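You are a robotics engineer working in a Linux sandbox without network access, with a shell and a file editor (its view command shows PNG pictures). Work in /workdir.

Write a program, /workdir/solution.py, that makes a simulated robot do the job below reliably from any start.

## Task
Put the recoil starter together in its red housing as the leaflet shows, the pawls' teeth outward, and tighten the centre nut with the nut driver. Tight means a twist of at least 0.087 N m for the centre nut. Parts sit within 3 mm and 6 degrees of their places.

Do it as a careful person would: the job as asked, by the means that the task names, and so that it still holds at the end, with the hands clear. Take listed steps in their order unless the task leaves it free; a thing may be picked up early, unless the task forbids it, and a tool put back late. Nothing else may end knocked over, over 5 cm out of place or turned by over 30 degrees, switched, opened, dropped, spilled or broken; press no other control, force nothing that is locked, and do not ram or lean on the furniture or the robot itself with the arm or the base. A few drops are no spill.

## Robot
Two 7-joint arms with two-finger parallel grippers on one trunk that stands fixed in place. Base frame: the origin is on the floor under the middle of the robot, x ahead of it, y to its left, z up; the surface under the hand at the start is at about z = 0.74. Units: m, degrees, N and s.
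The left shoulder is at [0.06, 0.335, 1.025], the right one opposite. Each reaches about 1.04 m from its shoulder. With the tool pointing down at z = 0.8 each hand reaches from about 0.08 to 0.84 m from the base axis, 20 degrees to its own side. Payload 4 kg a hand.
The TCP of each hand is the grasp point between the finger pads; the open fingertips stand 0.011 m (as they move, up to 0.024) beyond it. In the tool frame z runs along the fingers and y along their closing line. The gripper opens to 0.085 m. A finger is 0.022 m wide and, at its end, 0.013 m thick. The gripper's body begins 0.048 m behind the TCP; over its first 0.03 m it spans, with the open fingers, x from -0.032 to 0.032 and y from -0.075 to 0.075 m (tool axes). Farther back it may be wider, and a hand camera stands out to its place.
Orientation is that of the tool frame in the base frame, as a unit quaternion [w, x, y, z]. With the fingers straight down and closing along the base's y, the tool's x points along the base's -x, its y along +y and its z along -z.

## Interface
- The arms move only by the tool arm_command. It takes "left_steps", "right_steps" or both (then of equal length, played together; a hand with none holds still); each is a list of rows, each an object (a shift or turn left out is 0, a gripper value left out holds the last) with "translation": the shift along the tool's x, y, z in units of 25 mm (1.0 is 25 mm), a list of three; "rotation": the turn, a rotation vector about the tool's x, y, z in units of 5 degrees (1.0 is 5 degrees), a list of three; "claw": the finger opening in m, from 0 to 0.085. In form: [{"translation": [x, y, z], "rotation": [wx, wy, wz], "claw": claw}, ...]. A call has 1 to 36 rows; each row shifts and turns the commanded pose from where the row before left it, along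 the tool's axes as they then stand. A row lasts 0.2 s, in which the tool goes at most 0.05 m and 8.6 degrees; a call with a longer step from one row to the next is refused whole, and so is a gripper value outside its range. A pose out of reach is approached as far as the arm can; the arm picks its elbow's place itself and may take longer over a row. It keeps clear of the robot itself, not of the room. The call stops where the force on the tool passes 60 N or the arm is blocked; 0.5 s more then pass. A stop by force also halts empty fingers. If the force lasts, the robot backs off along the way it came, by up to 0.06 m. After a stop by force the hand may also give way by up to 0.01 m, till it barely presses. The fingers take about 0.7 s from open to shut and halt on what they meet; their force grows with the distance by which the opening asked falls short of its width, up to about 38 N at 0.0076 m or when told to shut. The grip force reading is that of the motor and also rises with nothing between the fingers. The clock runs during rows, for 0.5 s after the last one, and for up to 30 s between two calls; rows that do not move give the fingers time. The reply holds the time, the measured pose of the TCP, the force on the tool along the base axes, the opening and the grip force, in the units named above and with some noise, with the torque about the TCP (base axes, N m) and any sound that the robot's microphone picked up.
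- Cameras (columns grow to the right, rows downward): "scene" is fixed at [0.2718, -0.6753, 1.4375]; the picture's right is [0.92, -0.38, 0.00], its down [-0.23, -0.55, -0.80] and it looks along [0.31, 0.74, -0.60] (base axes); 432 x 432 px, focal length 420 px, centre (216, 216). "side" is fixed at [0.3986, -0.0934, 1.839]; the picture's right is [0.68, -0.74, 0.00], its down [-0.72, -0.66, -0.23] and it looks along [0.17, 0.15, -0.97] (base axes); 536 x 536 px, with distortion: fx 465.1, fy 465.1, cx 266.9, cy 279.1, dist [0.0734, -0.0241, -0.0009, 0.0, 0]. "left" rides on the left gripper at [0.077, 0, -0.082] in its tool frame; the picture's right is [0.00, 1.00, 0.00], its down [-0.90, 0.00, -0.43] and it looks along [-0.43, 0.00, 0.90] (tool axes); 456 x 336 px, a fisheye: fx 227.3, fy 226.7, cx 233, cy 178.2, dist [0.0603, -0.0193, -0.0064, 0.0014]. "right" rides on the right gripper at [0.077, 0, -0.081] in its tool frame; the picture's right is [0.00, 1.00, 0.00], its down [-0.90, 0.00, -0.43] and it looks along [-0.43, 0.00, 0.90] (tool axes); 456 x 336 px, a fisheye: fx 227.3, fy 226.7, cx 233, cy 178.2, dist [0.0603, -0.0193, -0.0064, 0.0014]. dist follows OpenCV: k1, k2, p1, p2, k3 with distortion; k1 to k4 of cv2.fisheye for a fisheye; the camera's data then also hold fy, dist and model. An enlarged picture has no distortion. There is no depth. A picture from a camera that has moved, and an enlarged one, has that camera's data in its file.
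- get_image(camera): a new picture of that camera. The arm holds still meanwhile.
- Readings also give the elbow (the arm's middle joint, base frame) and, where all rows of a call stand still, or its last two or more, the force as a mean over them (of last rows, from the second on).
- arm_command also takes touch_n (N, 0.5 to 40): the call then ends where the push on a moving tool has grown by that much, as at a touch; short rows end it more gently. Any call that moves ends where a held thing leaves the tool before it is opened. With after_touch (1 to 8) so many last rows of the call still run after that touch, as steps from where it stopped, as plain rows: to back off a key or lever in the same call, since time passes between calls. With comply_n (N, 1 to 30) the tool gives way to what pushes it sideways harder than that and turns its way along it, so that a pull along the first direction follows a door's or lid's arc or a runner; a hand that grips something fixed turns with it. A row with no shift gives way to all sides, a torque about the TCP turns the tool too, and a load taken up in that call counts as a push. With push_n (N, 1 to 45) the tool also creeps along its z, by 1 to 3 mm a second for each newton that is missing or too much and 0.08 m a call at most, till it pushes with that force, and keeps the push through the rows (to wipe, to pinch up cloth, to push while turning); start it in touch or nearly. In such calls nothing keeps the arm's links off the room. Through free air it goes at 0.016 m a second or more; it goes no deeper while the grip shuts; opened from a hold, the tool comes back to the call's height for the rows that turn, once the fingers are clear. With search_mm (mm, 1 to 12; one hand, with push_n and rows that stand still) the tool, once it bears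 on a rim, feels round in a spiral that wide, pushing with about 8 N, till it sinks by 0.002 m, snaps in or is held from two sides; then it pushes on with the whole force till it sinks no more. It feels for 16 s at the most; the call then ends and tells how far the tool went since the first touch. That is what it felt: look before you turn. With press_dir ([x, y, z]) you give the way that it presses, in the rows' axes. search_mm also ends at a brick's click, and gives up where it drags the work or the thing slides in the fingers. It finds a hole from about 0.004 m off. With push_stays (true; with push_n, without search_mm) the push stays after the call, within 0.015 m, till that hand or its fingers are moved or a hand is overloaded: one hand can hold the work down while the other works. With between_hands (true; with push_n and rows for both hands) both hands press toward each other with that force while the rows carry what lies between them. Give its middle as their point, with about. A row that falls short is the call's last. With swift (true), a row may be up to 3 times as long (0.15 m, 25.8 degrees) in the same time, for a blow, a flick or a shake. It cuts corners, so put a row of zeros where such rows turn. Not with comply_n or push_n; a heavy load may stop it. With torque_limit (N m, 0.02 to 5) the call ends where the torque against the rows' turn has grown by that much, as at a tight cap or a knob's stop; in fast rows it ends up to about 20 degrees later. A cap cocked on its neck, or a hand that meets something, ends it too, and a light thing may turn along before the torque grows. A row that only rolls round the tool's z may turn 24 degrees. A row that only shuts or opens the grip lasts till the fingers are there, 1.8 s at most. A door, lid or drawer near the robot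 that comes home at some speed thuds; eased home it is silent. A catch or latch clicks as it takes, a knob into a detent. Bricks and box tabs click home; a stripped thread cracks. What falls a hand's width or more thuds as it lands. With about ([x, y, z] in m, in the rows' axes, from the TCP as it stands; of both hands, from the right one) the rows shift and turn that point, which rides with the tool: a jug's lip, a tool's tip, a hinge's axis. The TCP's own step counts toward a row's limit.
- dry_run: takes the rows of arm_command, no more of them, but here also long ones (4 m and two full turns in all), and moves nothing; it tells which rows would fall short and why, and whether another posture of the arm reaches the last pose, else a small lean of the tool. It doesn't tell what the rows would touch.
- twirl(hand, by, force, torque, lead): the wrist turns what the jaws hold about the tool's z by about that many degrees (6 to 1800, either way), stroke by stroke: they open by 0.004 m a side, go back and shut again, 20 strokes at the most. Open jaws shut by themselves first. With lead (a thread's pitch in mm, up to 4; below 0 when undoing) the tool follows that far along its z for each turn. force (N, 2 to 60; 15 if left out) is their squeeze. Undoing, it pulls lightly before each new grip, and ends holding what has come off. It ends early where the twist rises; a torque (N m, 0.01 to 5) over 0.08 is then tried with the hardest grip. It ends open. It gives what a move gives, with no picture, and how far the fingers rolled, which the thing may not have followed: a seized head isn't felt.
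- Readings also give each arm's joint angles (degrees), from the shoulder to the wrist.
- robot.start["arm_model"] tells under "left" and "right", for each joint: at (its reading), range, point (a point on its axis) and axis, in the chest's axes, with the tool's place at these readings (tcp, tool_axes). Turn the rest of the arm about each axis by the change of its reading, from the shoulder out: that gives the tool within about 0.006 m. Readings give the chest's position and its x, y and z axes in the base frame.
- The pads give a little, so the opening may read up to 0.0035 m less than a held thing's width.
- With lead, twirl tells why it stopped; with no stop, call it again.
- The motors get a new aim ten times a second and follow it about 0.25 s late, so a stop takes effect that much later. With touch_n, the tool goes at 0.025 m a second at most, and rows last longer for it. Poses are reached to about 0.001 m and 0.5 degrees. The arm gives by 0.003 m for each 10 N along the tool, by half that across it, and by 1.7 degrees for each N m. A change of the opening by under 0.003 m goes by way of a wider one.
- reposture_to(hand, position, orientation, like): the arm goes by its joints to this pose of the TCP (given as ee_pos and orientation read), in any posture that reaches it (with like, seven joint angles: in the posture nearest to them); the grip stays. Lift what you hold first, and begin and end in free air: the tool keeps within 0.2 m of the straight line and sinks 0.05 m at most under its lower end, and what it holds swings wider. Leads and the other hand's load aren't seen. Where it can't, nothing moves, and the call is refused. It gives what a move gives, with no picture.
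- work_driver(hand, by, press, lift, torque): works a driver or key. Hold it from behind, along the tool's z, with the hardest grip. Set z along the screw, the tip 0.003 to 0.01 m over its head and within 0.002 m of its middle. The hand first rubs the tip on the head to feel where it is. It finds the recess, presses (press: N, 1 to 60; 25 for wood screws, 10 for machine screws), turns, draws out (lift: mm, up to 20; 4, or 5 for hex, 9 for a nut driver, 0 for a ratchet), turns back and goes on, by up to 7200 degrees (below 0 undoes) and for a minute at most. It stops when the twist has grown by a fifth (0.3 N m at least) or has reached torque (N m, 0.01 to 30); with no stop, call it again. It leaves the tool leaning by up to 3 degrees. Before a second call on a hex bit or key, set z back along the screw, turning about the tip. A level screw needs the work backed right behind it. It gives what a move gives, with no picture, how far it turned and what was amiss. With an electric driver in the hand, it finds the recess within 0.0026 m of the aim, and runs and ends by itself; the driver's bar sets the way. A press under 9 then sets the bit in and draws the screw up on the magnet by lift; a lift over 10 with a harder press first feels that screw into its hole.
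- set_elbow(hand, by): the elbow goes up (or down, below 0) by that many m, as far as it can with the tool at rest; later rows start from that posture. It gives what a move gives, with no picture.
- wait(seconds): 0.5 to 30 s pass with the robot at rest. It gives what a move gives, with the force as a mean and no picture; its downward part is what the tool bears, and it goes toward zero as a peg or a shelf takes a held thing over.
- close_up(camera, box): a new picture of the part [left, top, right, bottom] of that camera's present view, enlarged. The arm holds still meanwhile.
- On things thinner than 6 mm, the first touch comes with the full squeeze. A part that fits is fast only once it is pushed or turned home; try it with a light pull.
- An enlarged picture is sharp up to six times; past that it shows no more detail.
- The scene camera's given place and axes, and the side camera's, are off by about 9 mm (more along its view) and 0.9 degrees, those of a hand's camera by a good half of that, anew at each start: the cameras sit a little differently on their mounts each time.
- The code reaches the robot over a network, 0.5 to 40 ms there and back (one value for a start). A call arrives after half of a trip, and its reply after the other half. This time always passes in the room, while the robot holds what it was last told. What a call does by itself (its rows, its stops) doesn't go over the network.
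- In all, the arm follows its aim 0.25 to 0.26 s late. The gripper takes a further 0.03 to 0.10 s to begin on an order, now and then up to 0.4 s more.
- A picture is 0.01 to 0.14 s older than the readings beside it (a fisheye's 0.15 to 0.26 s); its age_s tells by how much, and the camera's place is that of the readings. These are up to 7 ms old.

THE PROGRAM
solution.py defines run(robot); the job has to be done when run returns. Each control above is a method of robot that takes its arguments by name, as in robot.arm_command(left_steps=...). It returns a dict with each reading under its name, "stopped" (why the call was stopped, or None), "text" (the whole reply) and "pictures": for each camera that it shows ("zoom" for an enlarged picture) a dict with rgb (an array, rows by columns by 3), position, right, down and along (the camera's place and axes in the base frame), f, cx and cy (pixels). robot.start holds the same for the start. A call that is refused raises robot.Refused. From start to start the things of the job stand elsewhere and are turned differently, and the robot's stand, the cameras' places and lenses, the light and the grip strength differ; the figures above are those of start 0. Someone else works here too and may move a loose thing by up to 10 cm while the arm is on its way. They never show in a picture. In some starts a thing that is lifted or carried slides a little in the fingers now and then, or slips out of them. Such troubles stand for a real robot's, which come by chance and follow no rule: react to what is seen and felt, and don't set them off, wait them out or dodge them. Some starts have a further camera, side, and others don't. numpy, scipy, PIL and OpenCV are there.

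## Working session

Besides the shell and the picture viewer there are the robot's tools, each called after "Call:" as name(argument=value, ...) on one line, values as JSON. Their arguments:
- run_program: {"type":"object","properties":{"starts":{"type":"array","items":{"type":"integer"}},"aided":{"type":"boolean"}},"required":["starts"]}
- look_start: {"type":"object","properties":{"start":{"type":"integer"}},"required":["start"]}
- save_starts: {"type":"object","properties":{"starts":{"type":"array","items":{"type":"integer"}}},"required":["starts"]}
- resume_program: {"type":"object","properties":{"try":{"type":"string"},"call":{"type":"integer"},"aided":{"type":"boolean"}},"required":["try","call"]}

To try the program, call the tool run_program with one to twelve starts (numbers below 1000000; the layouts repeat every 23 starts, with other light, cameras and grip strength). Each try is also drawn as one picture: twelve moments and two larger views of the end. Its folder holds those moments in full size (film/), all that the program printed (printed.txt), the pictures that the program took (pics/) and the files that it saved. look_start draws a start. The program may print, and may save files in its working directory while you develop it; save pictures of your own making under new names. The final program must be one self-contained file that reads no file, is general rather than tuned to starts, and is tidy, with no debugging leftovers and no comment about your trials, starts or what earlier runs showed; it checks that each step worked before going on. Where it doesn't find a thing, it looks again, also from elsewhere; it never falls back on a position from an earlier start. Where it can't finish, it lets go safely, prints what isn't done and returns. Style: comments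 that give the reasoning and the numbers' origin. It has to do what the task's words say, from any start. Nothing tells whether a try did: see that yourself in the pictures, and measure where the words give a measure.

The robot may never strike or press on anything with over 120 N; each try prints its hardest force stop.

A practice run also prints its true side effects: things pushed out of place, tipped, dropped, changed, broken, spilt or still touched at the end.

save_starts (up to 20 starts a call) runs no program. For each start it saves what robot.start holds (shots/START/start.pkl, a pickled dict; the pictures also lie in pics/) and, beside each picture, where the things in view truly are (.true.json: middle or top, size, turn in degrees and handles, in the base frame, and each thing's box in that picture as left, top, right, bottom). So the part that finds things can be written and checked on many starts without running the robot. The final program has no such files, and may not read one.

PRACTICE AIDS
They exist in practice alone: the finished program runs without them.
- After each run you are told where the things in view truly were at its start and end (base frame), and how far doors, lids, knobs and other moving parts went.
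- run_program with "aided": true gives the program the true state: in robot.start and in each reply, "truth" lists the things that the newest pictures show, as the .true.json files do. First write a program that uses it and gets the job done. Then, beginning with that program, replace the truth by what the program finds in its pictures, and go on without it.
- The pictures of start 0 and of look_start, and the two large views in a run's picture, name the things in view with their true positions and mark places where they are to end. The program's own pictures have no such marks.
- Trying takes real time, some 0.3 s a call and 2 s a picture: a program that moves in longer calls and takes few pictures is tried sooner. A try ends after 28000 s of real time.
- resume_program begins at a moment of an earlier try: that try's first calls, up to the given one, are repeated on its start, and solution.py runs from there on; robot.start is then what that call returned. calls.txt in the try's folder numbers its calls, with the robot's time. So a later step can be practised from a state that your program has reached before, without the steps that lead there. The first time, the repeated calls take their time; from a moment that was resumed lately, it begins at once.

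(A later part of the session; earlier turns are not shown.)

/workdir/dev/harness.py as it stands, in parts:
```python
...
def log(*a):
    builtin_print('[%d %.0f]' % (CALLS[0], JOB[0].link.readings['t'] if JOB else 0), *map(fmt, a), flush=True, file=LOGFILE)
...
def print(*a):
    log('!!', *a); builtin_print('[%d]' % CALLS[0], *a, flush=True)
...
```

Call:
run_program(starts=[72,76,77,70,71,74,75,50], aided=true)

```text
start 72: the program ran to its end; ended at 1073 s after 522 calls; force stops 0; side effects: none; picture: runs/066_start72/film.png
truly, at the start (base frame, m): spring cassette middle [0.829, 0.249, 0.746], turned 29.0 degrees; blue thrust washer middle [0.63, -0.24, 0.766], turned -110.0 degrees; rope reel middle [0.543, 0.356, 0.755], turned -128.0 degrees; orange pawl middle [0.653, 0.075, 0.759], turned -80.0 degrees; orange pawl middle [0.425, -0.066, 0.747], turned 161.0 degrees; friction spring middle [0.535, -0.063, 0.762], turned -161.0 degrees; guide plate middle [0.746, -0.29, 0.746], turned -112.0 degrees; steel washer middle [0.609, -0.296, 0.765], turned -110.0 degrees; starter parts holder middle [0.562, -0.279, 0.752], turned -110.0 degrees; nut driver middle [0.712, 0.078, 0.755], turned -95.0 degrees
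truly, at the end (base frame, m): spring cassette middle [0.554, 0.0, 0.762], turned -2.0 degrees; blue thrust washer middle [0.555, 0.001, 0.77], turned -85.0 degrees; rope reel middle [0.555, 0.001, 0.787], turned -91.0 degrees; orange pawl middle [0.555, 0.033, 0.805], turned 89.0 degrees; orange pawl middle [0.555, -0.031, 0.805], turned -90.0 degrees; friction spring middle [0.555, 0.001, 0.808], turned -72.0 degrees; guide plate middle [0.556, 0.0, 0.82], turned -94.0 degrees; steel washer middle [0.556, 0.0, 0.827], turned -96.0 degrees; centre nut middle [0.555, 0.0, 0.83], turned 102.0 degrees; starter parts holder middle [0.562, -0.279, 0.752], turned -110.0 degrees
[167] Trying again, as the left hand stopped in row 7 (left hand): the held thing left the tool; the commanded pose is now the measured one.
[213] Trying again, as the rope reel was not where it was thought to be.
[518] The starter is assembled and its nut is tight.

start 76: the program did not end by itself; ended at 184 s after 88 calls; force stops 0; side effects: none; picture: runs/066_start76/film.png
truly, at the start (base frame, m): spring cassette middle [0.701, 0.479, 0.746], turned -6.0 degrees; blue thrust washer middle [0.579, -0.039, 0.766], turned -92.0 degrees; rope reel middle [0.544, 0.432, 0.755], turned 143.0 degrees; orange pawl middle [0.739, -0.219, 0.747], turned -64.0 degrees; orange pawl middle [0.456, 0.23, 0.759], turned -171.0 degrees; friction spring middle [0.615, 0.144, 0.762], turned -58.0 degrees; guide plate middle [0.714, -0.181, 0.746], turned -14.0 degrees; steel washer middle [0.577, -0.099, 0.765], turned -92.0 degrees; starter parts holder middle [0.527, -0.097, 0.752], turned -92.0 degrees
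truly, at the end (base frame, m): spring cassette middle [0.701, 0.479, 0.746], turned -6.0 degrees; blue thrust washer middle [0.579, -0.039, 0.766], turned -92.0 degrees; rope reel middle [0.544, 0.432, 0.755], turned 143.0 degrees; orange pawl middle [0.739, -0.219, 0.747], turned -64.0 degrees; orange pawl middle [0.456, 0.23, 0.759], turned -171.0 degrees; friction spring middle [0.615, 0.144, 0.762], turned -58.0 degrees; guide plate middle [0.714, -0.181, 0.746], turned -14.0 degrees; steel washer middle [0.577, -0.099, 0.765], turned -92.0 degrees; centre nut middle [0.722, 0.002, 0.742], turned -177.0 degrees; starter parts holder middle [0.527, -0.097, 0.752], turned -92.0 degrees; leaflet middle [0.926, 0.099, 0.873], turned -85.0 degrees

start 77: the program ran to its end; ended at 912 s after 440 calls; force stops 0; side effects: none; picture: runs/066_start77/film.png
truly, at the start (base frame, m): spring cassette middle [0.702, 0.324, 0.746], turned -88.0 degrees; blue thrust washer middle [0.607, -0.106, 0.766], turned -92.0 degrees; rope reel middle [0.537, 0.363, 0.755], turned -79.0 degrees; orange pawl middle [0.58, -0.036, 0.75], turned 88.0 degrees; orange pawl middle [0.626, -0.298, 0.747], turned 12.0 degrees; friction spring middle [0.448, -0.293, 0.746], turned -4.0 degrees; guide plate middle [0.752, -0.135, 0.746], turned 100.0 degrees; steel washer middle [0.605, -0.166, 0.765], turned -92.0 degrees; starter parts holder middle [0.555, -0.164, 0.752], turned -92.0 degrees
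truly, at the end (base frame, m): spring cassette middle [0.554, 0.1, 0.762], turned -115.0 degrees; blue thrust washer middle [0.554, 0.101, 0.77], turned -87.0 degrees; rope reel middle [0.555, 0.101, 0.788], turned -90.0 degrees; orange pawl middle [0.554, 0.069, 0.805], turned -90.0 degrees; orange pawl middle [0.555, 0.133, 0.805], turned 90.0 degrees; friction spring middle [0.554, 0.1, 0.808], turned -22.0 degrees; guide plate middle [0.555, 0.101, 0.82], turned 110.0 degrees; steel washer middle [0.555, 0.1, 0.827], turned -84.0 degrees; centre nut middle [0.555, 0.1, 0.83], turned -146.0 degrees
[436] The starter is assembled and its nut is tight.

start 70: the program ran to its end; ended at 1135 s after 537 calls; force stops 0; side effects: none; picture: runs/066_start70/film.png
truly, at the start (base frame, m): spring cassette middle [0.736, 0.31, 0.746], turned 110.0 degrees; blue thrust washer middle [0.552, -0.082, 0.766], turned -89.0 degrees; rope reel middle [0.571, 0.352, 0.755], turned 123.0 degrees; orange pawl middle [0.712, -0.044, 0.747], turned -137.0 degrees; orange pawl middle [0.538, 0.155, 0.763], turned -128.0 degrees; friction spring middle [0.466, 0.049, 0.758], turned -16.0 degrees; guide plate middle [0.736, -0.209, 0.746], turned -115.0 degrees; steel washer middle [0.553, -0.142, 0.765], turned -89.0 degrees; starter parts holder middle [0.503, -0.142, 0.752], turned -89.0 degrees
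truly, at the end (base frame, m): spring cassette middle [0.555, 0.1, 0.762], turned 84.0 degrees; blue thrust washer middle [0.555, 0.099, 0.77], turned -71.0 degrees; rope reel middle [0.555, 0.1, 0.788], turned 89.0 degrees; orange pawl middle [0.555, 0.131, 0.805], turned 89.0 degrees; orange pawl middle [0.554, 0.067, 0.805], turned -91.0 degrees; friction spring middle [0.555, 0.1, 0.808], turned 11.0 degrees; guide plate middle [0.555, 0.101, 0.82], turned -116.0 degrees; steel washer middle [0.554, 0.1, 0.827], turned -85.0 degrees; centre nut middle [0.555, 0.1, 0.83], turned -66.0 degrees
[129] Trying again, as the spring cassette is no longer where it was.
[175] Trying again, as the spring cassette was not where it was thought to be.
[533] The starter is assembled and its nut is tight.

start 71: the program ran to its end; ended at 1193 s after 609 calls; force stops 0; side effects: none; picture: runs/066_start71/film.png
truly, at the start (base frame, m): spring cassette middle [0.749, 0.238, 0.746], turned 89.0 degrees; blue thrust washer middle [0.629, -0.198, 0.766], turned -96.0 degrees; rope reel middle [0.602, 0.272, 0.755], turned 72.0 degrees; orange pawl middle [0.59, 0.092, 0.763], turned -125.0 degrees; orange pawl middle [0.434, -0.092, 0.747], turned -168.0 degrees; friction spring middle [0.439, -0.353, 0.746], turned -167.0 degrees; guide plate middle [0.743, -0.228, 0.746], turned 169.0 degrees; steel washer middle [0.623, -0.258, 0.765], turned -96.0 degrees; starter parts holder middle [0.573, -0.253, 0.752], turned -96.0 degrees
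truly, at the end (base frame, m): spring cassette middle [0.555, 0.051, 0.762], turned 73.0 degrees; blue thrust washer middle [0.554, 0.05, 0.77], turned -76.0 degrees; rope reel middle [0.555, 0.05, 0.788], turned 90.0 degrees; orange pawl middle [0.555, 0.082, 0.805], turned 90.0 degrees; orange pawl middle [0.555, 0.019, 0.805], turned -89.0 degrees; guide plate middle [0.555, 0.049, 0.82], turned -162.0 degrees; steel washer middle [0.555, 0.049, 0.827], turned -68.0 degrees; centre nut middle [0.555, 0.05, 0.83], turned 31.0 degrees; starter parts holder middle [0.573, -0.253, 0.752], turned -96.0 degrees
[249] Trying again, as the fingers did not close on the guide plate as planned.
[291] Trying again, as the guide plate was not where it was thought to be.
[435] Trying again, as the left hand stopped in row 9 (left hand): the held thing left the tool; the commanded pose is now the measured one.
[485] Trying again, as the nut driver was not where it was thought to be.
[605] The starter is assembled and its nut is tight.

start 74: the program ran to its end; ended at 923 s after 444 calls; force stops 0; side effects: none; picture: runs/066_start74/film.png
truly, at the start (base frame, m): spring cassette middle [0.744, 0.36, 0.746], turned 60.0 degrees; blue thrust washer middle [0.55, -0.136, 0.766], turned -90.0 degrees; rope reel middle [0.517, 0.383, 0.755], turned 49.0 degrees; orange pawl middle [0.44, 0.088, 0.747], turned 27.0 degrees; orange pawl middle [0.609, 0.134, 0.763], turned -79.0 degrees; friction spring middle [0.469, 0.022, 0.758], turned -108.0 degrees; guide plate middle [0.664, -0.172, 0.746], turned 80.0 degrees; steel washer middle [0.55, -0.196, 0.765], turned -90.0 degrees; starter parts holder middle [0.5, -0.196, 0.752], turned -90.0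 degrees
truly, at the end (base frame, m): spring cassette middle [0.555, 0.099, 0.762], turned 33.0 degrees; blue thrust washer middle [0.554, 0.101, 0.77], turned -71.0 degrees; rope reel middle [0.554, 0.1, 0.788], turned 90.0 degrees; orange pawl middle [0.554, 0.132, 0.805], turned 89.0 degrees; orange pawl middle [0.554, 0.068, 0.805], turned -90.0 degrees; friction spring middle [0.555, 0.099, 0.808], turned -66.0 degrees; guide plate middle [0.554, 0.1, 0.82], turned 95.0 degrees; steel washer middle [0.555, 0.099, 0.827], turned -83.0 degrees; centre nut middle [0.555, 0.1, 0.83], turned 110.0 degrees; starter parts holder middle [0.5, -0.196, 0.752], turned -90.0 degrees
[440] The starter is assembled and its nut is tight.

start 75: the program ran to its end; ended at 1013 s after 493 calls; force stops 0; side effects: none; picture: runs/066_start75/film.png
truly, at the start (base frame, m): spring cassette middle [0.689, 0.257, 0.746], turned 57.0 degrees; blue thrust washer middle [0.519, -0.213, 0.766], turned -83.0 degrees; rope reel middle [0.512, 0.299, 0.755], turned -29.0 degrees; orange pawl middle [0.559, 0.113, 0.759], turned 29.0 degrees; orange pawl middle [0.505, -0.109, 0.759], turned 129.0 degrees; friction spring middle [0.552, -0.133, 0.75], turned -4.0 degrees; guide plate middle [0.636, -0.362, 0.746], turned -13.0 degrees; steel washer middle [0.526, -0.273, 0.765], turned -83.0 degrees; starter parts holder middle [0.477, -0.279, 0.752], turned -83.0 degrees; nut driver middle [0.705, 0.023, 0.755], turned -89.0 degrees
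truly, at the end (base frame, m): spring cassette middle [0.505, 0.001, 0.762], turned 29.0 degrees; blue thrust washer middle [0.504, 0.0, 0.77], turned -65.0 degrees; rope reel middle [0.506, 0.0, 0.788], turned -91.0 degrees; orange pawl middle [0.506, 0.032, 0.805], turned 89.0 degrees; orange pawl middle [0.505, -0.031, 0.805], turned -91.0 degrees; friction spring middle [0.506, 0.001, 0.808], turned -150.0 degrees; guide plate middle [0.505, 0.001, 0.82], turned 6.0 degrees; steel washer middle [0.506, 0.0, 0.827], turned -37.0 degrees; centre nut middle [0.505, 0.0, 0.83], turned -145.0 degrees; starter parts holder middle [0.477, -0.279, 0.752], turned -83.0 degrees
[231] Trying again, as the right hand stopped in row 11 (right hand): the held thing left the tool; the commanded pose is now the measured one.
[276] Trying again, as the friction spring was not where it was thought to be.
[489] The starter is assembled and its nut is tight.

start 50: the program ran to its end; ended at 2092 s after 1032 calls; force stops 0; side effects: none; picture: runs/066_start50/film.png
truly, at the start (base frame, m): spring cassette middle [0.745, 0.377, 0.746], turned -116.0 degrees; blue thrust washer middle [0.622, -0.075, 0.766], turned -86.0 degrees; rope reel middle [0.505, 0.409, 0.755], turned -175.0 degrees; orange pawl middle [0.786, -0.053, 0.744], turned 112.0 degrees; orange pawl middle [0.526, 0.186, 0.763], turned 49.0 degrees; friction spring middle [0.701, -0.113, 0.747], turned -68.0 degrees; guide plate middle [0.736, -0.091, 0.746], turned -168.0 degrees; steel washer middle [0.626, -0.135, 0.765], turned -86.0 degrees; centre nut middle [0.424, -0.194, 0.742], turned 167.0 degrees; starter parts holder middle [0.576, -0.138, 0.752], turned -86.0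 degrees; nut driver middle [0.741, 0.201, 0.755], turned -81.0 degrees
truly, at the end (base frame, m): spring cassette middle [0.554, 0.15, 0.762], turned -142.0 degrees; blue thrust washer middle [0.555, 0.151, 0.77], turned -78.0 degrees; rope reel middle [0.556, 0.149, 0.787], turned 88.0 degrees; orange pawl middle [0.554, 0.117, 0.805], turned -92.0 degrees; orange pawl middle [0.556, 0.181, 0.805], turned 88.0 degrees; friction spring middle [0.556, 0.151, 0.808], turned -39.0 degrees; guide plate middle [0.556, 0.15, 0.82], turned -165.0 degrees; steel washer middle [0.556, 0.15, 0.827], turned -43.0 degrees; centre nut middle [0.555, 0.15, 0.83], turned 154.0 degrees
[160] Trying again, as the blue washer is not in its seat.
[210] Trying again, as the blue washer was not where it was thought to be.
[221] Trying again, as the fingers did not close on the blue washer as planned.
[359] Trying again, as the fingers find no room round the blue washer.
[361] Trying again, as the fingers find no room round the blue washer.
[363] Trying again, as the fingers find no room round the blue washer.
[479] Trying again, as the fingers find no room round the blue washer.
[481] Trying again, as the fingers find no room round the blue washer.
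[483] Trying again, as the fingers find no room round the blue washer.
[1028] The starter is assembled and its nut is tight.
```

```bash
cd /workdir; cat runs/066_start76/printed.txt | tail -20; tail -8 runs/066_start76/log.txt | cut -c1-200; tail -4 runs/066_start76/calls.txt; free -m; cat /sys/fs/cgroup/memory.max /sys/fs/cgroup/memory.events 2>/dev/null; dmesg 2>/dev/null | tail -5; df -h /workdir /tmp | cat; ls -la --time-style=full-iso runs/066_start76 | tail -22
```

```text
[65 112] inspect rope reel 0.87 [0.5442, 0.4326, 0.7548] 0 0 [([0.544, 0.432, 0.755], 143.0, 0)] 
[70 126] inspect guide plate 0.93 [0.7141, -0.1805, 0.7459] 0 0 [([0.714, -0.181, 0.746], -14.0, 0)] 
[75 136]   coils 0.9717
[75 136] inspect spring cassette 0.9 [0.7007, 0.4788, 0.7459] 0 0 [([0.701, 0.479, 0.746], -6.0, 0)] 
[75 136] confirm nut driver [1.84]
[79 149] inspect blue washer 0.96 [0.5791, -0.0384, 0.7664] 0 0 [([0.579, -0.039, 0.766], -92.0, 0)] 
[84 162] inspect steel washer 0.96 [0.5773, -0.0986, 0.7649] 0 0 [([0.577, -0.099, 0.765], -92.0, 0)] 
[88 184] inspect pawl 0.9 [0.7382, -0.2194, 0.7474] 0 0 [([0.739, -0.219, 0.747], -64.0, 0), ([0.456, 0.23, 0.759], -171.0, 0)] 
85 182.2 s arm_command
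86 182.3 s close_up
87 184.2 s arm_command
88 184.3 s close_up
               total        used        free      shared  buff/cache   available
Mem:            3991         368        3093          13         774        3623
Swap:              0           0           0
Filesystem      Size  Used Avail Use% Mounted on
/dev/vda        252G  8.4G   73G  11% /
/dev/vda        252G  8.4G   73G  11% /
total 22388
drwxr-xr-x   4 agent agent     4096 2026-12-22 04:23:31.512283705 +0000 .
drwxr-xr-x 120 agent agent     4096 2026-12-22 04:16:54.164260086 +0000 ..
-rw-r--r--   1 agent agent     1816 1970-01-01 00:00:00.000000000 +0000 calls.txt
drwxr-xr-x   2 agent agent     4096 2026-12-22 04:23:30.740283659 +0000 film
-rw-r--r--   1 agent agent  1375701 1970-01-01 00:00:00.000000000 +0000 film.png
-rw-r--r--   1 agent agent      796 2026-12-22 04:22:24.064685302 +0000 log.txt
-rw-r--r--   1 agent agent  1250148 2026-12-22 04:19:52.680270697 +0000 look_65.pkl
-rw-r--r--   1 agent agent  1250330 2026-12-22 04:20:09.251558885 +0000 look_70.pkl
-rw-r--r--   1 agent agent  1250516 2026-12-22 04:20:21.052272384 +0000 look_75.pkl
-rw-r--r--   1 agent agent  1250876 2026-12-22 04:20:50.964274162 +0000 look_79.pkl
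-rw-r--r--   1 agent agent  1251051 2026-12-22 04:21:04.976274995 +0000 look_84.pkl
-rw-r--r--   1 agent agent  1251348 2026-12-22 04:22:24.064685302 +0000 look_88.pkl
drwxr-xr-x   2 agent agent     4096 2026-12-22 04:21:59.230608743 +0000 pics
-rw-r--r--   1 agent agent        0 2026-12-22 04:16:01.243161502 +0000 printed.txt
-rw-r--r--   1 agent agent   131278 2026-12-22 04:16:00.607360621 +0000 solution.py
-rw-r--r--   1 agent agent   921582 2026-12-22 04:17:23.464480351 +0000 state_29.pkl
-rw-r--r--   1 agent agent 12946200 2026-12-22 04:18:17.128265017 +0000 survey_60.pkl
```

```bash
cd /workdir && grep -v "^\s*$" runs/066_start50/log.txt | cut -c1-220 | awk -F'[][ ]' '($2>=135 && $2<=700)' | grep -v "stop arm" | head -120
```

```text
[139 301] seat spring cassette 0.94 [ 0.52  0.05 -0.18] 1.0 -0.2 [0.0, 0.0] [([0.555, 0.15, 0.762], -141.0, 0)]
[139 301] CHECKPOINT 12 cpu 110
[141 305] hover blue washer 0.94 [ 0.15 -0.29 -0.  ]
[146 309] grip blue washer [-0.25 -0.07 -0.41] -0.4
[148 313] inhand blue washer 0.82 [-0.14 -0.01  0.64] [-0.09 -0.49 -0.04] [0.5537, 0.1481, 0.8441] [([0.554, 0.148, 0.845], -75.0, 0)]
[154 320] insert blue washer [0. 0.] 1.2 1.4 [-1.3  0.3  0.5] [1.12 0.05]
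[160 327] seat blue washer 0.85 [ 0.66 -0.27 -0.8 ] 6.1 0.1 [0.29, 0.29] [([0.556, 0.149, 0.77], -76.0, 0)]
[160 327] !! Trying again, as the blue washer is not in its seat.
[166 332] inspect blue washer 0.0 [0.5552, 0.1508, 0.8383] 0 0 [([0.556, 0.149, 0.77], -76.0, 0)] 
[197 353] confirm holder [3.07 1.14 2.18 1.26]
[197 353]   ribs [0.09, -0.02]
[197 353] confirm nut driver [1.08]
[201 388]   leaning? 0.27 0.31 33 [0.6191, -0.1346, 0.7786]
[201 388] inspect blue washer 0.0 [0.6188, -0.1338, 0.7786] 0 4 [([0.556, 0.149, 0.77], -76.0, 0)] 
[206 398] inspect blue washer 0.92 [0.5556, 0.1494, 0.7697] 0 1 [([0.556, 0.149, 0.77], -76.0, 0)] 
[210 423] inspect pawl 0.87 [0.4517, -0.0098, 0.7473] 0 0 [([0.786, -0.053, 0.744], 112.0, 90), ([0.452, -0.01, 0.747], 1.0, 0)] 
[210 423] stock 
[210 423] !! Trying again, as the blue washer was not where it was thought to be.
[212 455] relocate blue washer False left [0.7021, 0.1496, 0.7399]
[214 476] hover blue washer 0.94 [0.   0.23 0.  ]
[220 481] grip blue washer [-0.62  0.44 -0.22] -8.3
[221 483] !! Trying again, as the fingers did not close on the blue washer as planned.
[254 506] confirm holder [2.99 1.17 2.26 1.04]
[254 506]   ribs [0.09, -0.02]
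[259 534] inspect rope reel 0.88 [0.5048, 0.4091, 0.7548] 0 0 [([0.505, 0.409, 0.755], -175.0, 0)] 
[264 548] inspect guide plate 0.87 [0.7361, -0.0906, 0.7459] 0 0 [([0.736, -0.091, 0.746], -168.0, 0)] 
[264 548] confirm nut driver [1.16]
[268 559]   leaning? 0.27 0.34 23 [0.6201, -0.1353, 0.7782]
[268 559] inspect blue washer 0.0 [0.6189, -0.1356, 0.7769] 0 2 [([0.554, 0.15, 0.77], -75.0, 0)] 
[272 565]   leaning? 0.21 0.24 20 [0.7909, -0.0528, 0.7389]
[272 565] inspect blue washer 0.21 [0.793, -0.0511, 0.7423] 0 0 [([0.554, 0.15, 0.77], -75.0, 0)] 
[276 571]   leaning? 0.28 0.29 11 [0.7013, -0.1137, 0.7548]
[276 571] inspect blue washer 0.0 [0.7021, -0.1133, 0.7533] 0 5 [([0.554, 0.15, 0.77], -75.0, 0)] 
[280 577] inspect blue washer 0.15 [0.4527, -0.0104, 0.7423] 0 0 [([0.554, 0.15, 0.77], -75.0, 0)] 
[285 586] inspect blue washer 0.08 [0.6049, 0.0669, 0.7843] 0 0 [([0.554, 0.15, 0.77], -75.0, 0)] 
[290 597]   leaning? 0.11 0.13 22 [0.6267, -0.0976, 0.7547]
[290 597] inspect blue washer 0.11 [0.6255, -0.0968, 0.7583] 0 0 [([0.554, 0.15, 0.77], -75.0, 0)] 
[294 602] inspect blue washer 0.11 [0.5595, 0.0905, 0.7817] 0 1 [([0.554, 0.15, 0.77], -75.0, 0)] 
[298 606]   leaning? 0.16 0.2 55 [0.6425, -0.0506, 0.753]
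[298 606] inspect blue washer 0.16 [0.6252, -0.0524, 0.7583] 0 0 [([0.554, 0.15, 0.77], -75.0, 0)] 
[303 616]   leaning? 0.02 0.21 54 [0.5295, 0.4088, 0.7624]
[303 616] inspect blue washer 0.0 [0.5334, 0.4056, 0.7579] 0 0 [([0.554, 0.15, 0.77], -75.0, 0)] 
[307 621] inspect blue washer 0.09 [0.5893, 0.0933, 0.7583] 0 0 [([0.554, 0.15, 0.77], -75.0, 0)] 
[312 634] inspect steel washer 0.85 [0.6256, -0.1349, 0.7648] 0 0 [([0.626, -0.135, 0.765], -86.0, 0)] 
[316 668] inspect pawl 0.81 [0.7854, -0.0531, 0.7439] 5 0 [([0.786, -0.053, 0.744], 112.0, 90), ([0.452, -0.01, 0.747], 1.0, 0)] 
[320 684] inspect friction spring 0.9 [0.701, -0.1132, 0.7459] 0 0 [([0.701, -0.113, 0.747], -68.0, 6)] 
[324 694] inspect centre nut 0.76 [0.4235, -0.1941, 0.7422] 0 0 [([0.424, -0.194, 0.742], 167.0, 0)] 
[359 726] inspect blue washer 0.91 [0.5546, 0.1501, 0.7702] 0 4 [([0.554, 0.15, 0.77], -75.0, 0)] 
[359 726] stock 
[359 726] !! Trying again, as the fingers find no room round the blue washer.
[361 747] !! Trying again, as the fingers find no room round the blue washer.
[363 768] !! Trying again, as the fingers find no room round the blue washer.
[396 809] confirm holder [3.89 1.02 2.38 0.79]
[396 809]   ribs [0.25, -0.02]
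[396 809] confirm nut driver [1.15]
[400 844]   leaning? 0.26 0.31 22 [0.6206, -0.1357, 0.7784]
[400 844] inspect blue washer 0.0 [0.6191, -0.1339, 0.7775] 0 5 [([0.554, 0.15, 0.77], -75.0, 0)] 
[404 850]   leaning? 0.22 0.28 22 [0.7905, -0.0528, 0.739]
[404 850] inspect blue washer 0.22 [0.7913, -0.0524, 0.7423] 0 0 [([0.554, 0.15, 0.77], -75.0, 0)] 
[408 856]   leaning? 0.28 0.29 24 [0.6997, -0.114, 0.755]
[408 856] inspect blue washer 0.0 [0.702, -0.1132, 0.7532] 0 5 [([0.554, 0.15, 0.77], -75.0, 0)] 
[412 863] inspect blue washer 0.0 [0.455, -0.0079, 0.7365] 0 2 [([0.554, 0.15, 0.77], -75.0, 0)] 
[417 872] inspect blue washer 0.07 [0.6046, 0.0673, 0.7843] 0 0 [([0.554, 0.15, 0.77], -75.0, 0)] 
[422 883] inspect blue washer 0.12 [0.6256, -0.0969, 0.7581] 0 0 [([0.554, 0.15, 0.77], -75.0, 0)] 
[427 892] inspect blue washer 0.09 [0.5894, 0.0929, 0.7583] 0 0 [([0.554, 0.15, 0.77], -75.0, 0)] 
[431 897] inspect blue washer 0.11 [0.5166, 0.1879, 0.7539] 0 1 [([0.554, 0.15, 0.77], -75.0, 0)] 
[435 901] inspect blue washer 0.1 [0.5673, 0.0855, 0.7583] 0 0 [([0.554, 0.15, 0.77], -75.0, 0)] 
[439 907]   leaning? 0.05 0.23 32 [0.5314, 0.4086, 0.7639]
[439 907] inspect blue washer 0.0 [0.533, 0.4053, 0.7597] 0 0 [([0.554, 0.15, 0.77], -75.0, 0)] 
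[443 933] inspect pawl 0.88 [0.4517, -0.0098, 0.7473] 0 0 [([0.786, -0.053, 0.744], 112.0, 90), ([0.452, -0.01, 0.747], 1.0, 0)] 
[479 997] inspect blue washer 0.91 [0.5547, 0.1502, 0.7697] 0 4 [([0.554, 0.15, 0.77], -75.0, 0)] 
[479 997] stock 
[479 997] !! Trying again, as the fingers find no room round the blue washer.
[481 1020] !! Trying again, as the fingers find no room round the blue washer.
[483 1042] !! Trying again, as the fingers find no room round the blue washer.
[516 1084] confirm holder [3.01 1.16 2.25 1.03]
[516 1084]   ribs [0.09, -0.02]
[521 1112] inspect rope reel 0.88 [0.5046, 0.4091, 0.7548] 0 0 [([0.505, 0.409, 0.755], -175.0, 0)] 
[526 1127] inspect guide plate 0.86 [0.7363, -0.091, 0.7459] 0 0 [([0.736, -0.091, 0.746], -168.0, 0)] 
[526 1127] confirm nut driver [1.16]
[530 1138]   leaning? 0.25 0.31 23 [0.6204, -0.1355, 0.7787]
[530 1138] inspect blue washer 0.0 [0.6186, -0.1353, 0.7785] 0 5 [([0.554, 0.15, 0.77], -75.0, 0)] 
[534 1144]   leaning? 0.21 0.24 20 [0.7913, -0.0527, 0.7391]
[534 1144] inspect blue washer 0.21 [0.7916, -0.0523, 0.7423] 0 0 [([0.554, 0.15, 0.77], -75.0, 0)] 
[538 1149]   leaning? 0.29 0.29 5 [0.7012, -0.1126, 0.7559]
[538 1149] inspect blue washer 0.0 [0.7016, -0.1129, 0.7555] 0 3 [([0.554, 0.15, 0.77], -75.0, 0)] 
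[542 1156] inspect blue washer 0.16 [0.4528, -0.0098, 0.7423] 0 0 [([0.554, 0.15, 0.77], -75.0, 0)] 
[547 1166] inspect blue washer 0.07 [0.6048, 0.0671, 0.7843] 0 0 [([0.554, 0.15, 0.77], -75.0, 0)] 
[552 1176]   leaning? 0.12 0.14 24 [0.6263, -0.0977, 0.7562]
[552 1176] inspect blue washer 0.12 [0.6255, -0.0966, 0.7583] 0 0 [([0.554, 0.15, 0.77], -75.0, 0)] 
[556 1182]   leaning? 0.17 0.2 57 [0.642, -0.0507, 0.7536]
[556 1182] inspect blue washer 0.17 [0.6251, -0.0514, 0.7583] 0 0 [([0.554, 0.15, 0.77], -75.0, 0)] 
[560 1187] inspect blue washer 0.11 [0.5595, 0.0906, 0.7817] 0 1 [([0.554, 0.15, 0.77], -75.0, 0)] 
[565 1197] inspect blue washer 0.0 [0.5786, 0.1002, 0.7791] 0 1 [([0.554, 0.15, 0.77], -75.0, 0)] 
[569 1201] inspect blue washer 0.0 [0.6358, 0.0471, 0.7618] 0 1 [([0.554, 0.15, 0.77], -75.0, 0)] 
[574 1214] inspect steel washer 0.95 [0.6259, -0.1353, 0.7648] 0 0 [([0.626, -0.135, 0.765], -86.0, 0)] 
[578 1249] inspect pawl 0.81 [0.7854, -0.0527, 0.7439] 5 0 [([0.786, -0.053, 0.744], 112.0, 90), ([0.452, -0.01, 0.747], 1.0, 0)] 
[582 1269] inspect friction spring 0.9 [0.7009, -0.1132, 0.7459] 0 0 [([0.701, -0.113, 0.747], -68.0, 6)] 
[586 1281] inspect centre nut 0.77 [0.4237, -0.1939, 0.7422] 0 0 [([0.424, -0.194, 0.742], 167.0, 0)] 
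[621 1315] inspect blue washer 0.92 [0.5542, 0.1503, 0.7714] 0 4 [([0.554, 0.15, 0.77], -75.0, 0)] 
[621 1315] stock 
[623 1320] hover blue washer 0.91 [ 0.19 -0.57 -0.  ]
[629 1325] grip blue washer [ 0.99  0.58 -0.32] 0.2
[631 1328] inhand blue washer 0.89 [-0.38  0.05  0.85] [ 0.07  2.09 -0.04] [0.5551, 0.1489, 0.847] [([0.555, 0.149, 0.847], -75.0, 0)]
[637 1336] insert blue washer [0. 0.] 1.4 1.0 [ 0.  -0.3  0.1] [0.03 0.36]
[643 1343] seat blue washer 0.93 [-0.03  0.69 -0.62] 1.0 0.1 [0.29, 0.27] [([0.555, 0.151, 0.77], -75.0, 0)]
[643 1343] CHECKPOINT 11 cpu 649
[645 1350] hover rope reel 0.85 [ 0.46  0.18 -0.  ]
[649 1355] grip rope reel [ 0.16 -1.19 -0.06] 0.3
[651 1360] inhand rope reel 0.82 [ 0.2   0.04 -0.25] [-0.27 -0.02 -0.26] [0.554, 0.149, 0.8597] [([0.554, 0.15, 0.86], 92.0, 0)]
[657 1368] insert rope reel [0. 0.] 0.3 0.0 [-2.6  0.  -1.7] [ 0.58 -0.62]
[663 1375] seat rope reel 0.89 [ 0.12 -0.45  0.62] 0.3 -0.2 [0.0, 0.0] [([0.556, 0.15, 0.788], 92.0, 0)]
[663 1375] CHECKPOINT 10 cpu 650
[667 1379] inspect pawl 0.86 [0.4517, -0.0098, 0.7473] 0 0 [([0.786, -0.053, 0.744], 112.0, 90), ([0.452, -0.01, 0.747], 1.0, 0)] 
[669 1385] hover pawl 0.92 [-0.06  0.22 -0.  ]
[675 1391] grip pawl [ 0.58 -0.08 -0.05] 0.4
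[677 1396] inhand pawl 0.82 [-0.34  0.16  0.09] [0.16 0.18 0.36] [0.5542, 0.1817, 0.8181] [([0.786, -0.053, 0.744], 112.0, 90), ([0.555, 0.182, 0.818], 92.0, 0)]
[681 1399] insert pawl [0. 0.] 0.3 0.0 [0.3 1.3 1.7] [-0.29 -0.32]
[687 1407] seat pawl 0.76 [-0.34 -0.98  0.17] 2.0 0.2 [0.3, 0.3] [([0.786, -0.053, 0.744], 112.0, 90), ([0.554, 0.181, 0.805], 92.0, 0)]
[687 1407] CHECKPOINT 9 cpu 654
```

```bash
cd /workdir && python3 - <<'EOF'
import re,glob,collections,numpy as np
D=collections.defaultdict(list)
for f in sorted(glob.glob('runs/0[4-6]*/log.txt')):
    for l in open(f):
        m=re.match(r'\[\d+ \d+\] seat ([a-z ]+) ([\d.]+) \[([^\]]*)\] ([\d.]+)',l)
        if m:
            v=[float(x) for x in m[3].replace(',',' ').split()]
            D[m[1]].append((float(m[2]),max(map(abs,v)),float(m[4]),f[5:-8]))
for k,v in D.items():
    print(k,len(v),'score',np.sort([x[0] for x in v])[:4],'miss',np.sort([x[1] for x in v])[-5:].round(1),'tilt',np.sort([x[2] for x in v])[-6:])
EOF
cat dev/replay.py; sed -n 1,40p dev/sv2.py
```

```text
spring cassette 40 score [0.02 0.02 0.03 0.04] miss [1.3 1.5 1.6 1.7 2. ] tilt [2.1 2.4 2.5 2.6 2.8 3.3]
blue washer 38 score [0.22 0.85 0.88 0.89] miss [1.1 1.4 1.6 1.6 4.7] tilt [3.  3.1 3.4 3.6 3.8 6.1]
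rope reel 38 score [0.06 0.08 0.74 0.75] miss [1.1 1.2 1.2 1.5 4.8] tilt [0.7 0.7 0.7 0.7 0.8 0.9]
pawl 69 score [0.33 0.63 0.7  0.71] miss [1.9 2.  2.1 2.4 9.7] tilt [2.7 2.9 2.9 3.  3.2 3.3]
friction spring 35 score [0.39 0.42 0.46 0.86] miss [1.1 1.2 1.4 2.3 2.6] tilt [2.1 2.3 2.4 4.1 6.6 9.9]
guide plate 33 score [0.16 0.2  0.86 0.87] miss [1.  1.1 1.1 3.  5.4] tilt [0.9 0.9 1.1 1.2 1.9 5.2]
steel washer 28 score [0.9  0.93 0.94 0.94] miss [0.9 1.  1.  1.1 1.1] tilt [2.1 2.2 2.2 2.4 2.6 4.3]
"""Feeds the pictures of a run to the logging version: python3 dev/replay.py RUN START PICTURES"""
import sys, os, json, glob, pickle, numpy as np
from PIL import Image
from scipy.spatial.transform import Rotation
run, start, count = os.path.abspath(sys.argv[1]), sys.argv[2], int(sys.argv[3])
os.makedirs('/workdir/v/replay', exist_ok=True); os.chdir('/workdir/v/replay')
sys.path.insert(0, '/workdir'); import solution as sol
class Done(BaseException): pass
class Fake:
    class Refused(Exception): pass
    def __init__(s):
        s.start = pickle.load(open(f'/workdir/shots/{start}/start.pkl', 'rb')); s.r = {k: v for k, v in s.start.items() if k != 'pictures'}
        s.files = [f for f in sorted(glob.glob(run + '/pics/*.png')) if not os.path.basename(f).startswith('000')][:count]
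        s.T, s.cam = {}, {}
        for side in ('left', 'right'):
            w, x, y, z = s.r[side + '_orientation']; s.T[side] = sol.frame(Rotation.from_quat([x, y, z, w]).as_matrix(), s.r[side + '_ee_pos'])
            p = s.start['pictures'][side]; s.cam[side] = sol.inv(s.T[side]) @ sol.frame(sol.camera_axes(p), p['position'])
    def reply(s):
        for side, T in s.T.items():
            if s.files:
                d = json.load(open(s.files[0][:-4] + '.json')); P = sol.frame(sol.camera_axes(d), d['position']) @ sol.inv(s.cam[side])
                if np.linalg.norm(P[:3, 3] - T[:3, 3]) < .007 and np.abs(P - T).max() < .03: T = P
            x, y, z, w = Rotation.from_matrix(T[:3, :3]).as_quat()
            s.r = {**s.r, side + '_orientation': [w, x, y, z], side + '_ee_pos': T[:3, 3].tolist(), side + '_joint angles': sol.POSTURE, 'stopped': None, 'text': ''}
        return s.r
    def reposture_to(s, hand, position, orientation, like):
        w, x, y, z = orientation; s.T[hand] = sol.frame(Rotation.from_quat([x, y, z, w]).as_matrix(), position); return s.reply()
    def arm_command(s, **k):
        for h in sol.JOB[0].hands:
            if h.side + '_steps' in k:
                T = h.aim
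                for row in k[h.side + '_steps']:
                    T = T @ sol.frame(Rotation.from_rotvec(np.array(row.get('rotation', [0] * 3)) * 5, degrees=True).as_matrix(), np.array(row.get('translation', [0] * 3)) * .025)
                s.T[h.side] = T
        return s.reply()
    def picture(s, camera):
        if not s.files: raise Done()
        f = s.files.pop(0); d = json.load(open(f[:-4] + '.json')); d['rgb'] = np.array(Image.open(f))
        off = np.linalg.norm((s.T[camera] @ s.cam[camera])[:3, 3] - d['position'])
        if off > .025: sol.log('REPLAY OFF', os.path.basename(f), off)
        P = sol.frame(sol.camera_axes(d), d['position']) @ sol.inv(s.cam[camera]); x, y, z, w = Rotation.from_matrix(P[:3, :3]).as_quat()
        for r in (s.r, sol.JOB[0].link.readings): r.update({camera + '_orientation': [w, x, y, z], camera + '_ee_pos': P[:3, 3].tolist()})
        return d
    def get_image(s, camera): return {**s.r, 'pictures': {camera: s.picture(camera)}}
    def close_up(s, camera, box): return {'pictures': {'zoom': s.picture(camera)}}
try: sol.run(Fake())
except Done: pass
print(open('log.txt').read())
import sys, pickle, time; sys.path.insert(0,'/workdir/dev')
from sol import *
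import sol; sol.log=lambda *a: print(*a)
np.set_printoptions(suppress=True, precision=3, linewidth=200)
TRUE = {HOLDER: 'holder', REEL: 'reel', PLATE: 'plate', CASSETTE: 'cassette', BLUE_WASHER: 'blue', STEEL_WASHER: 'steel', PAWL: 'pawl', SPRING: 'friction', NUT: 'centre nut', DRIVER: 'driver', LEAFLET: 'leaflet'}
def views(ds):
    out=[]
    for d in ds:
        v=View.__new__(View); v.__dict__.update(d); v.fields={}; out.append(v)
    return out
def load(path):
    d=pickle.load(open(path,'rb'))
    return d['housing'], views(d['wide']), views(d['tiles']), d['truth']
def evaluate(path):
    H, wide, tiles, truth = load(path)
    bench=Bench(H); t0=time.process_time(); out=[]
    bench.add_leaflet(wide)
    tl=[t for t in truth if 'leaflet' in t['name']][0]
    if bench.things[-1].shape is LEAFLET:
        T=bench.things[-1].pose; c=apply(T,[.1485,0,0])
        out.append('leaf(%.0f,%.0f;%.0f)'%(*((c-tl['centre'])[:2]*1e3), wrap(heading(T[:3,0])-tl['yaw']-90,180)))
    else: out.append('LEAFLET MISSING')
    for shape in (HOLDER, REEL, PLATE, CASSETTE, DRIVER, BLUE_WASHER, STEEL_WASHER, PAWL, PAWL, SPRING, NUT):
        t1=time.process_time()
        tr=[t for t in truth if TRUE[shape] in t['name']]
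        found=bench.sightings(shape, wide if shape.radius>.025 else tiles, 12, False)
        rank=None
        for i,th in enumerate(found):
            d=min(flat_distance(th.centre,t['centre']) for t in tr) if tr else 9
            if d<(.012 if shape.radius<.1 else .03): rank=i; break
        if rank is None:
            out.append(f'{TRUE[shape].upper()} MISSING({len(found)},{[t["centre"] for t in tr]})'); continue
        other=max([f.merit for f in found if min(flat_distance(f.centre,t['centre']) for t in tr)>.03],default=0)
        th=found[rank]; extra=''
        if shape in (HOLDER, DRIVER):
            ok=bench.confirm(th,tiles); bench.things.remove(th); tl=[v for v in tiles if flat_distance(v.target, th.centre)<.22]
            d=min(flat_distance(th.centre,t['centre']) for t in tr)
            extra=' s%.1f y%.0f'%(agreement(shape, th.pose, tl)*len(tl), wrap(heading(th.pose[:3,0 if shape is HOLDER else 2])-tr[0]['yaw']))
        bench.things.append(th)
        out.append('%s%s %.2f/%.2f d%.0f%s'%(TRUE[shape], '' if rank==0 else f' RANK{rank}', th.merit, other, d*1e3, extra))
```

Call:
save_starts(starts=[76])

```text
shots/76: start.pkl, pics/000_scene.true.json, pics/000_right.true.json, pics/000_left.true.json, pics/000_side.true.json
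```

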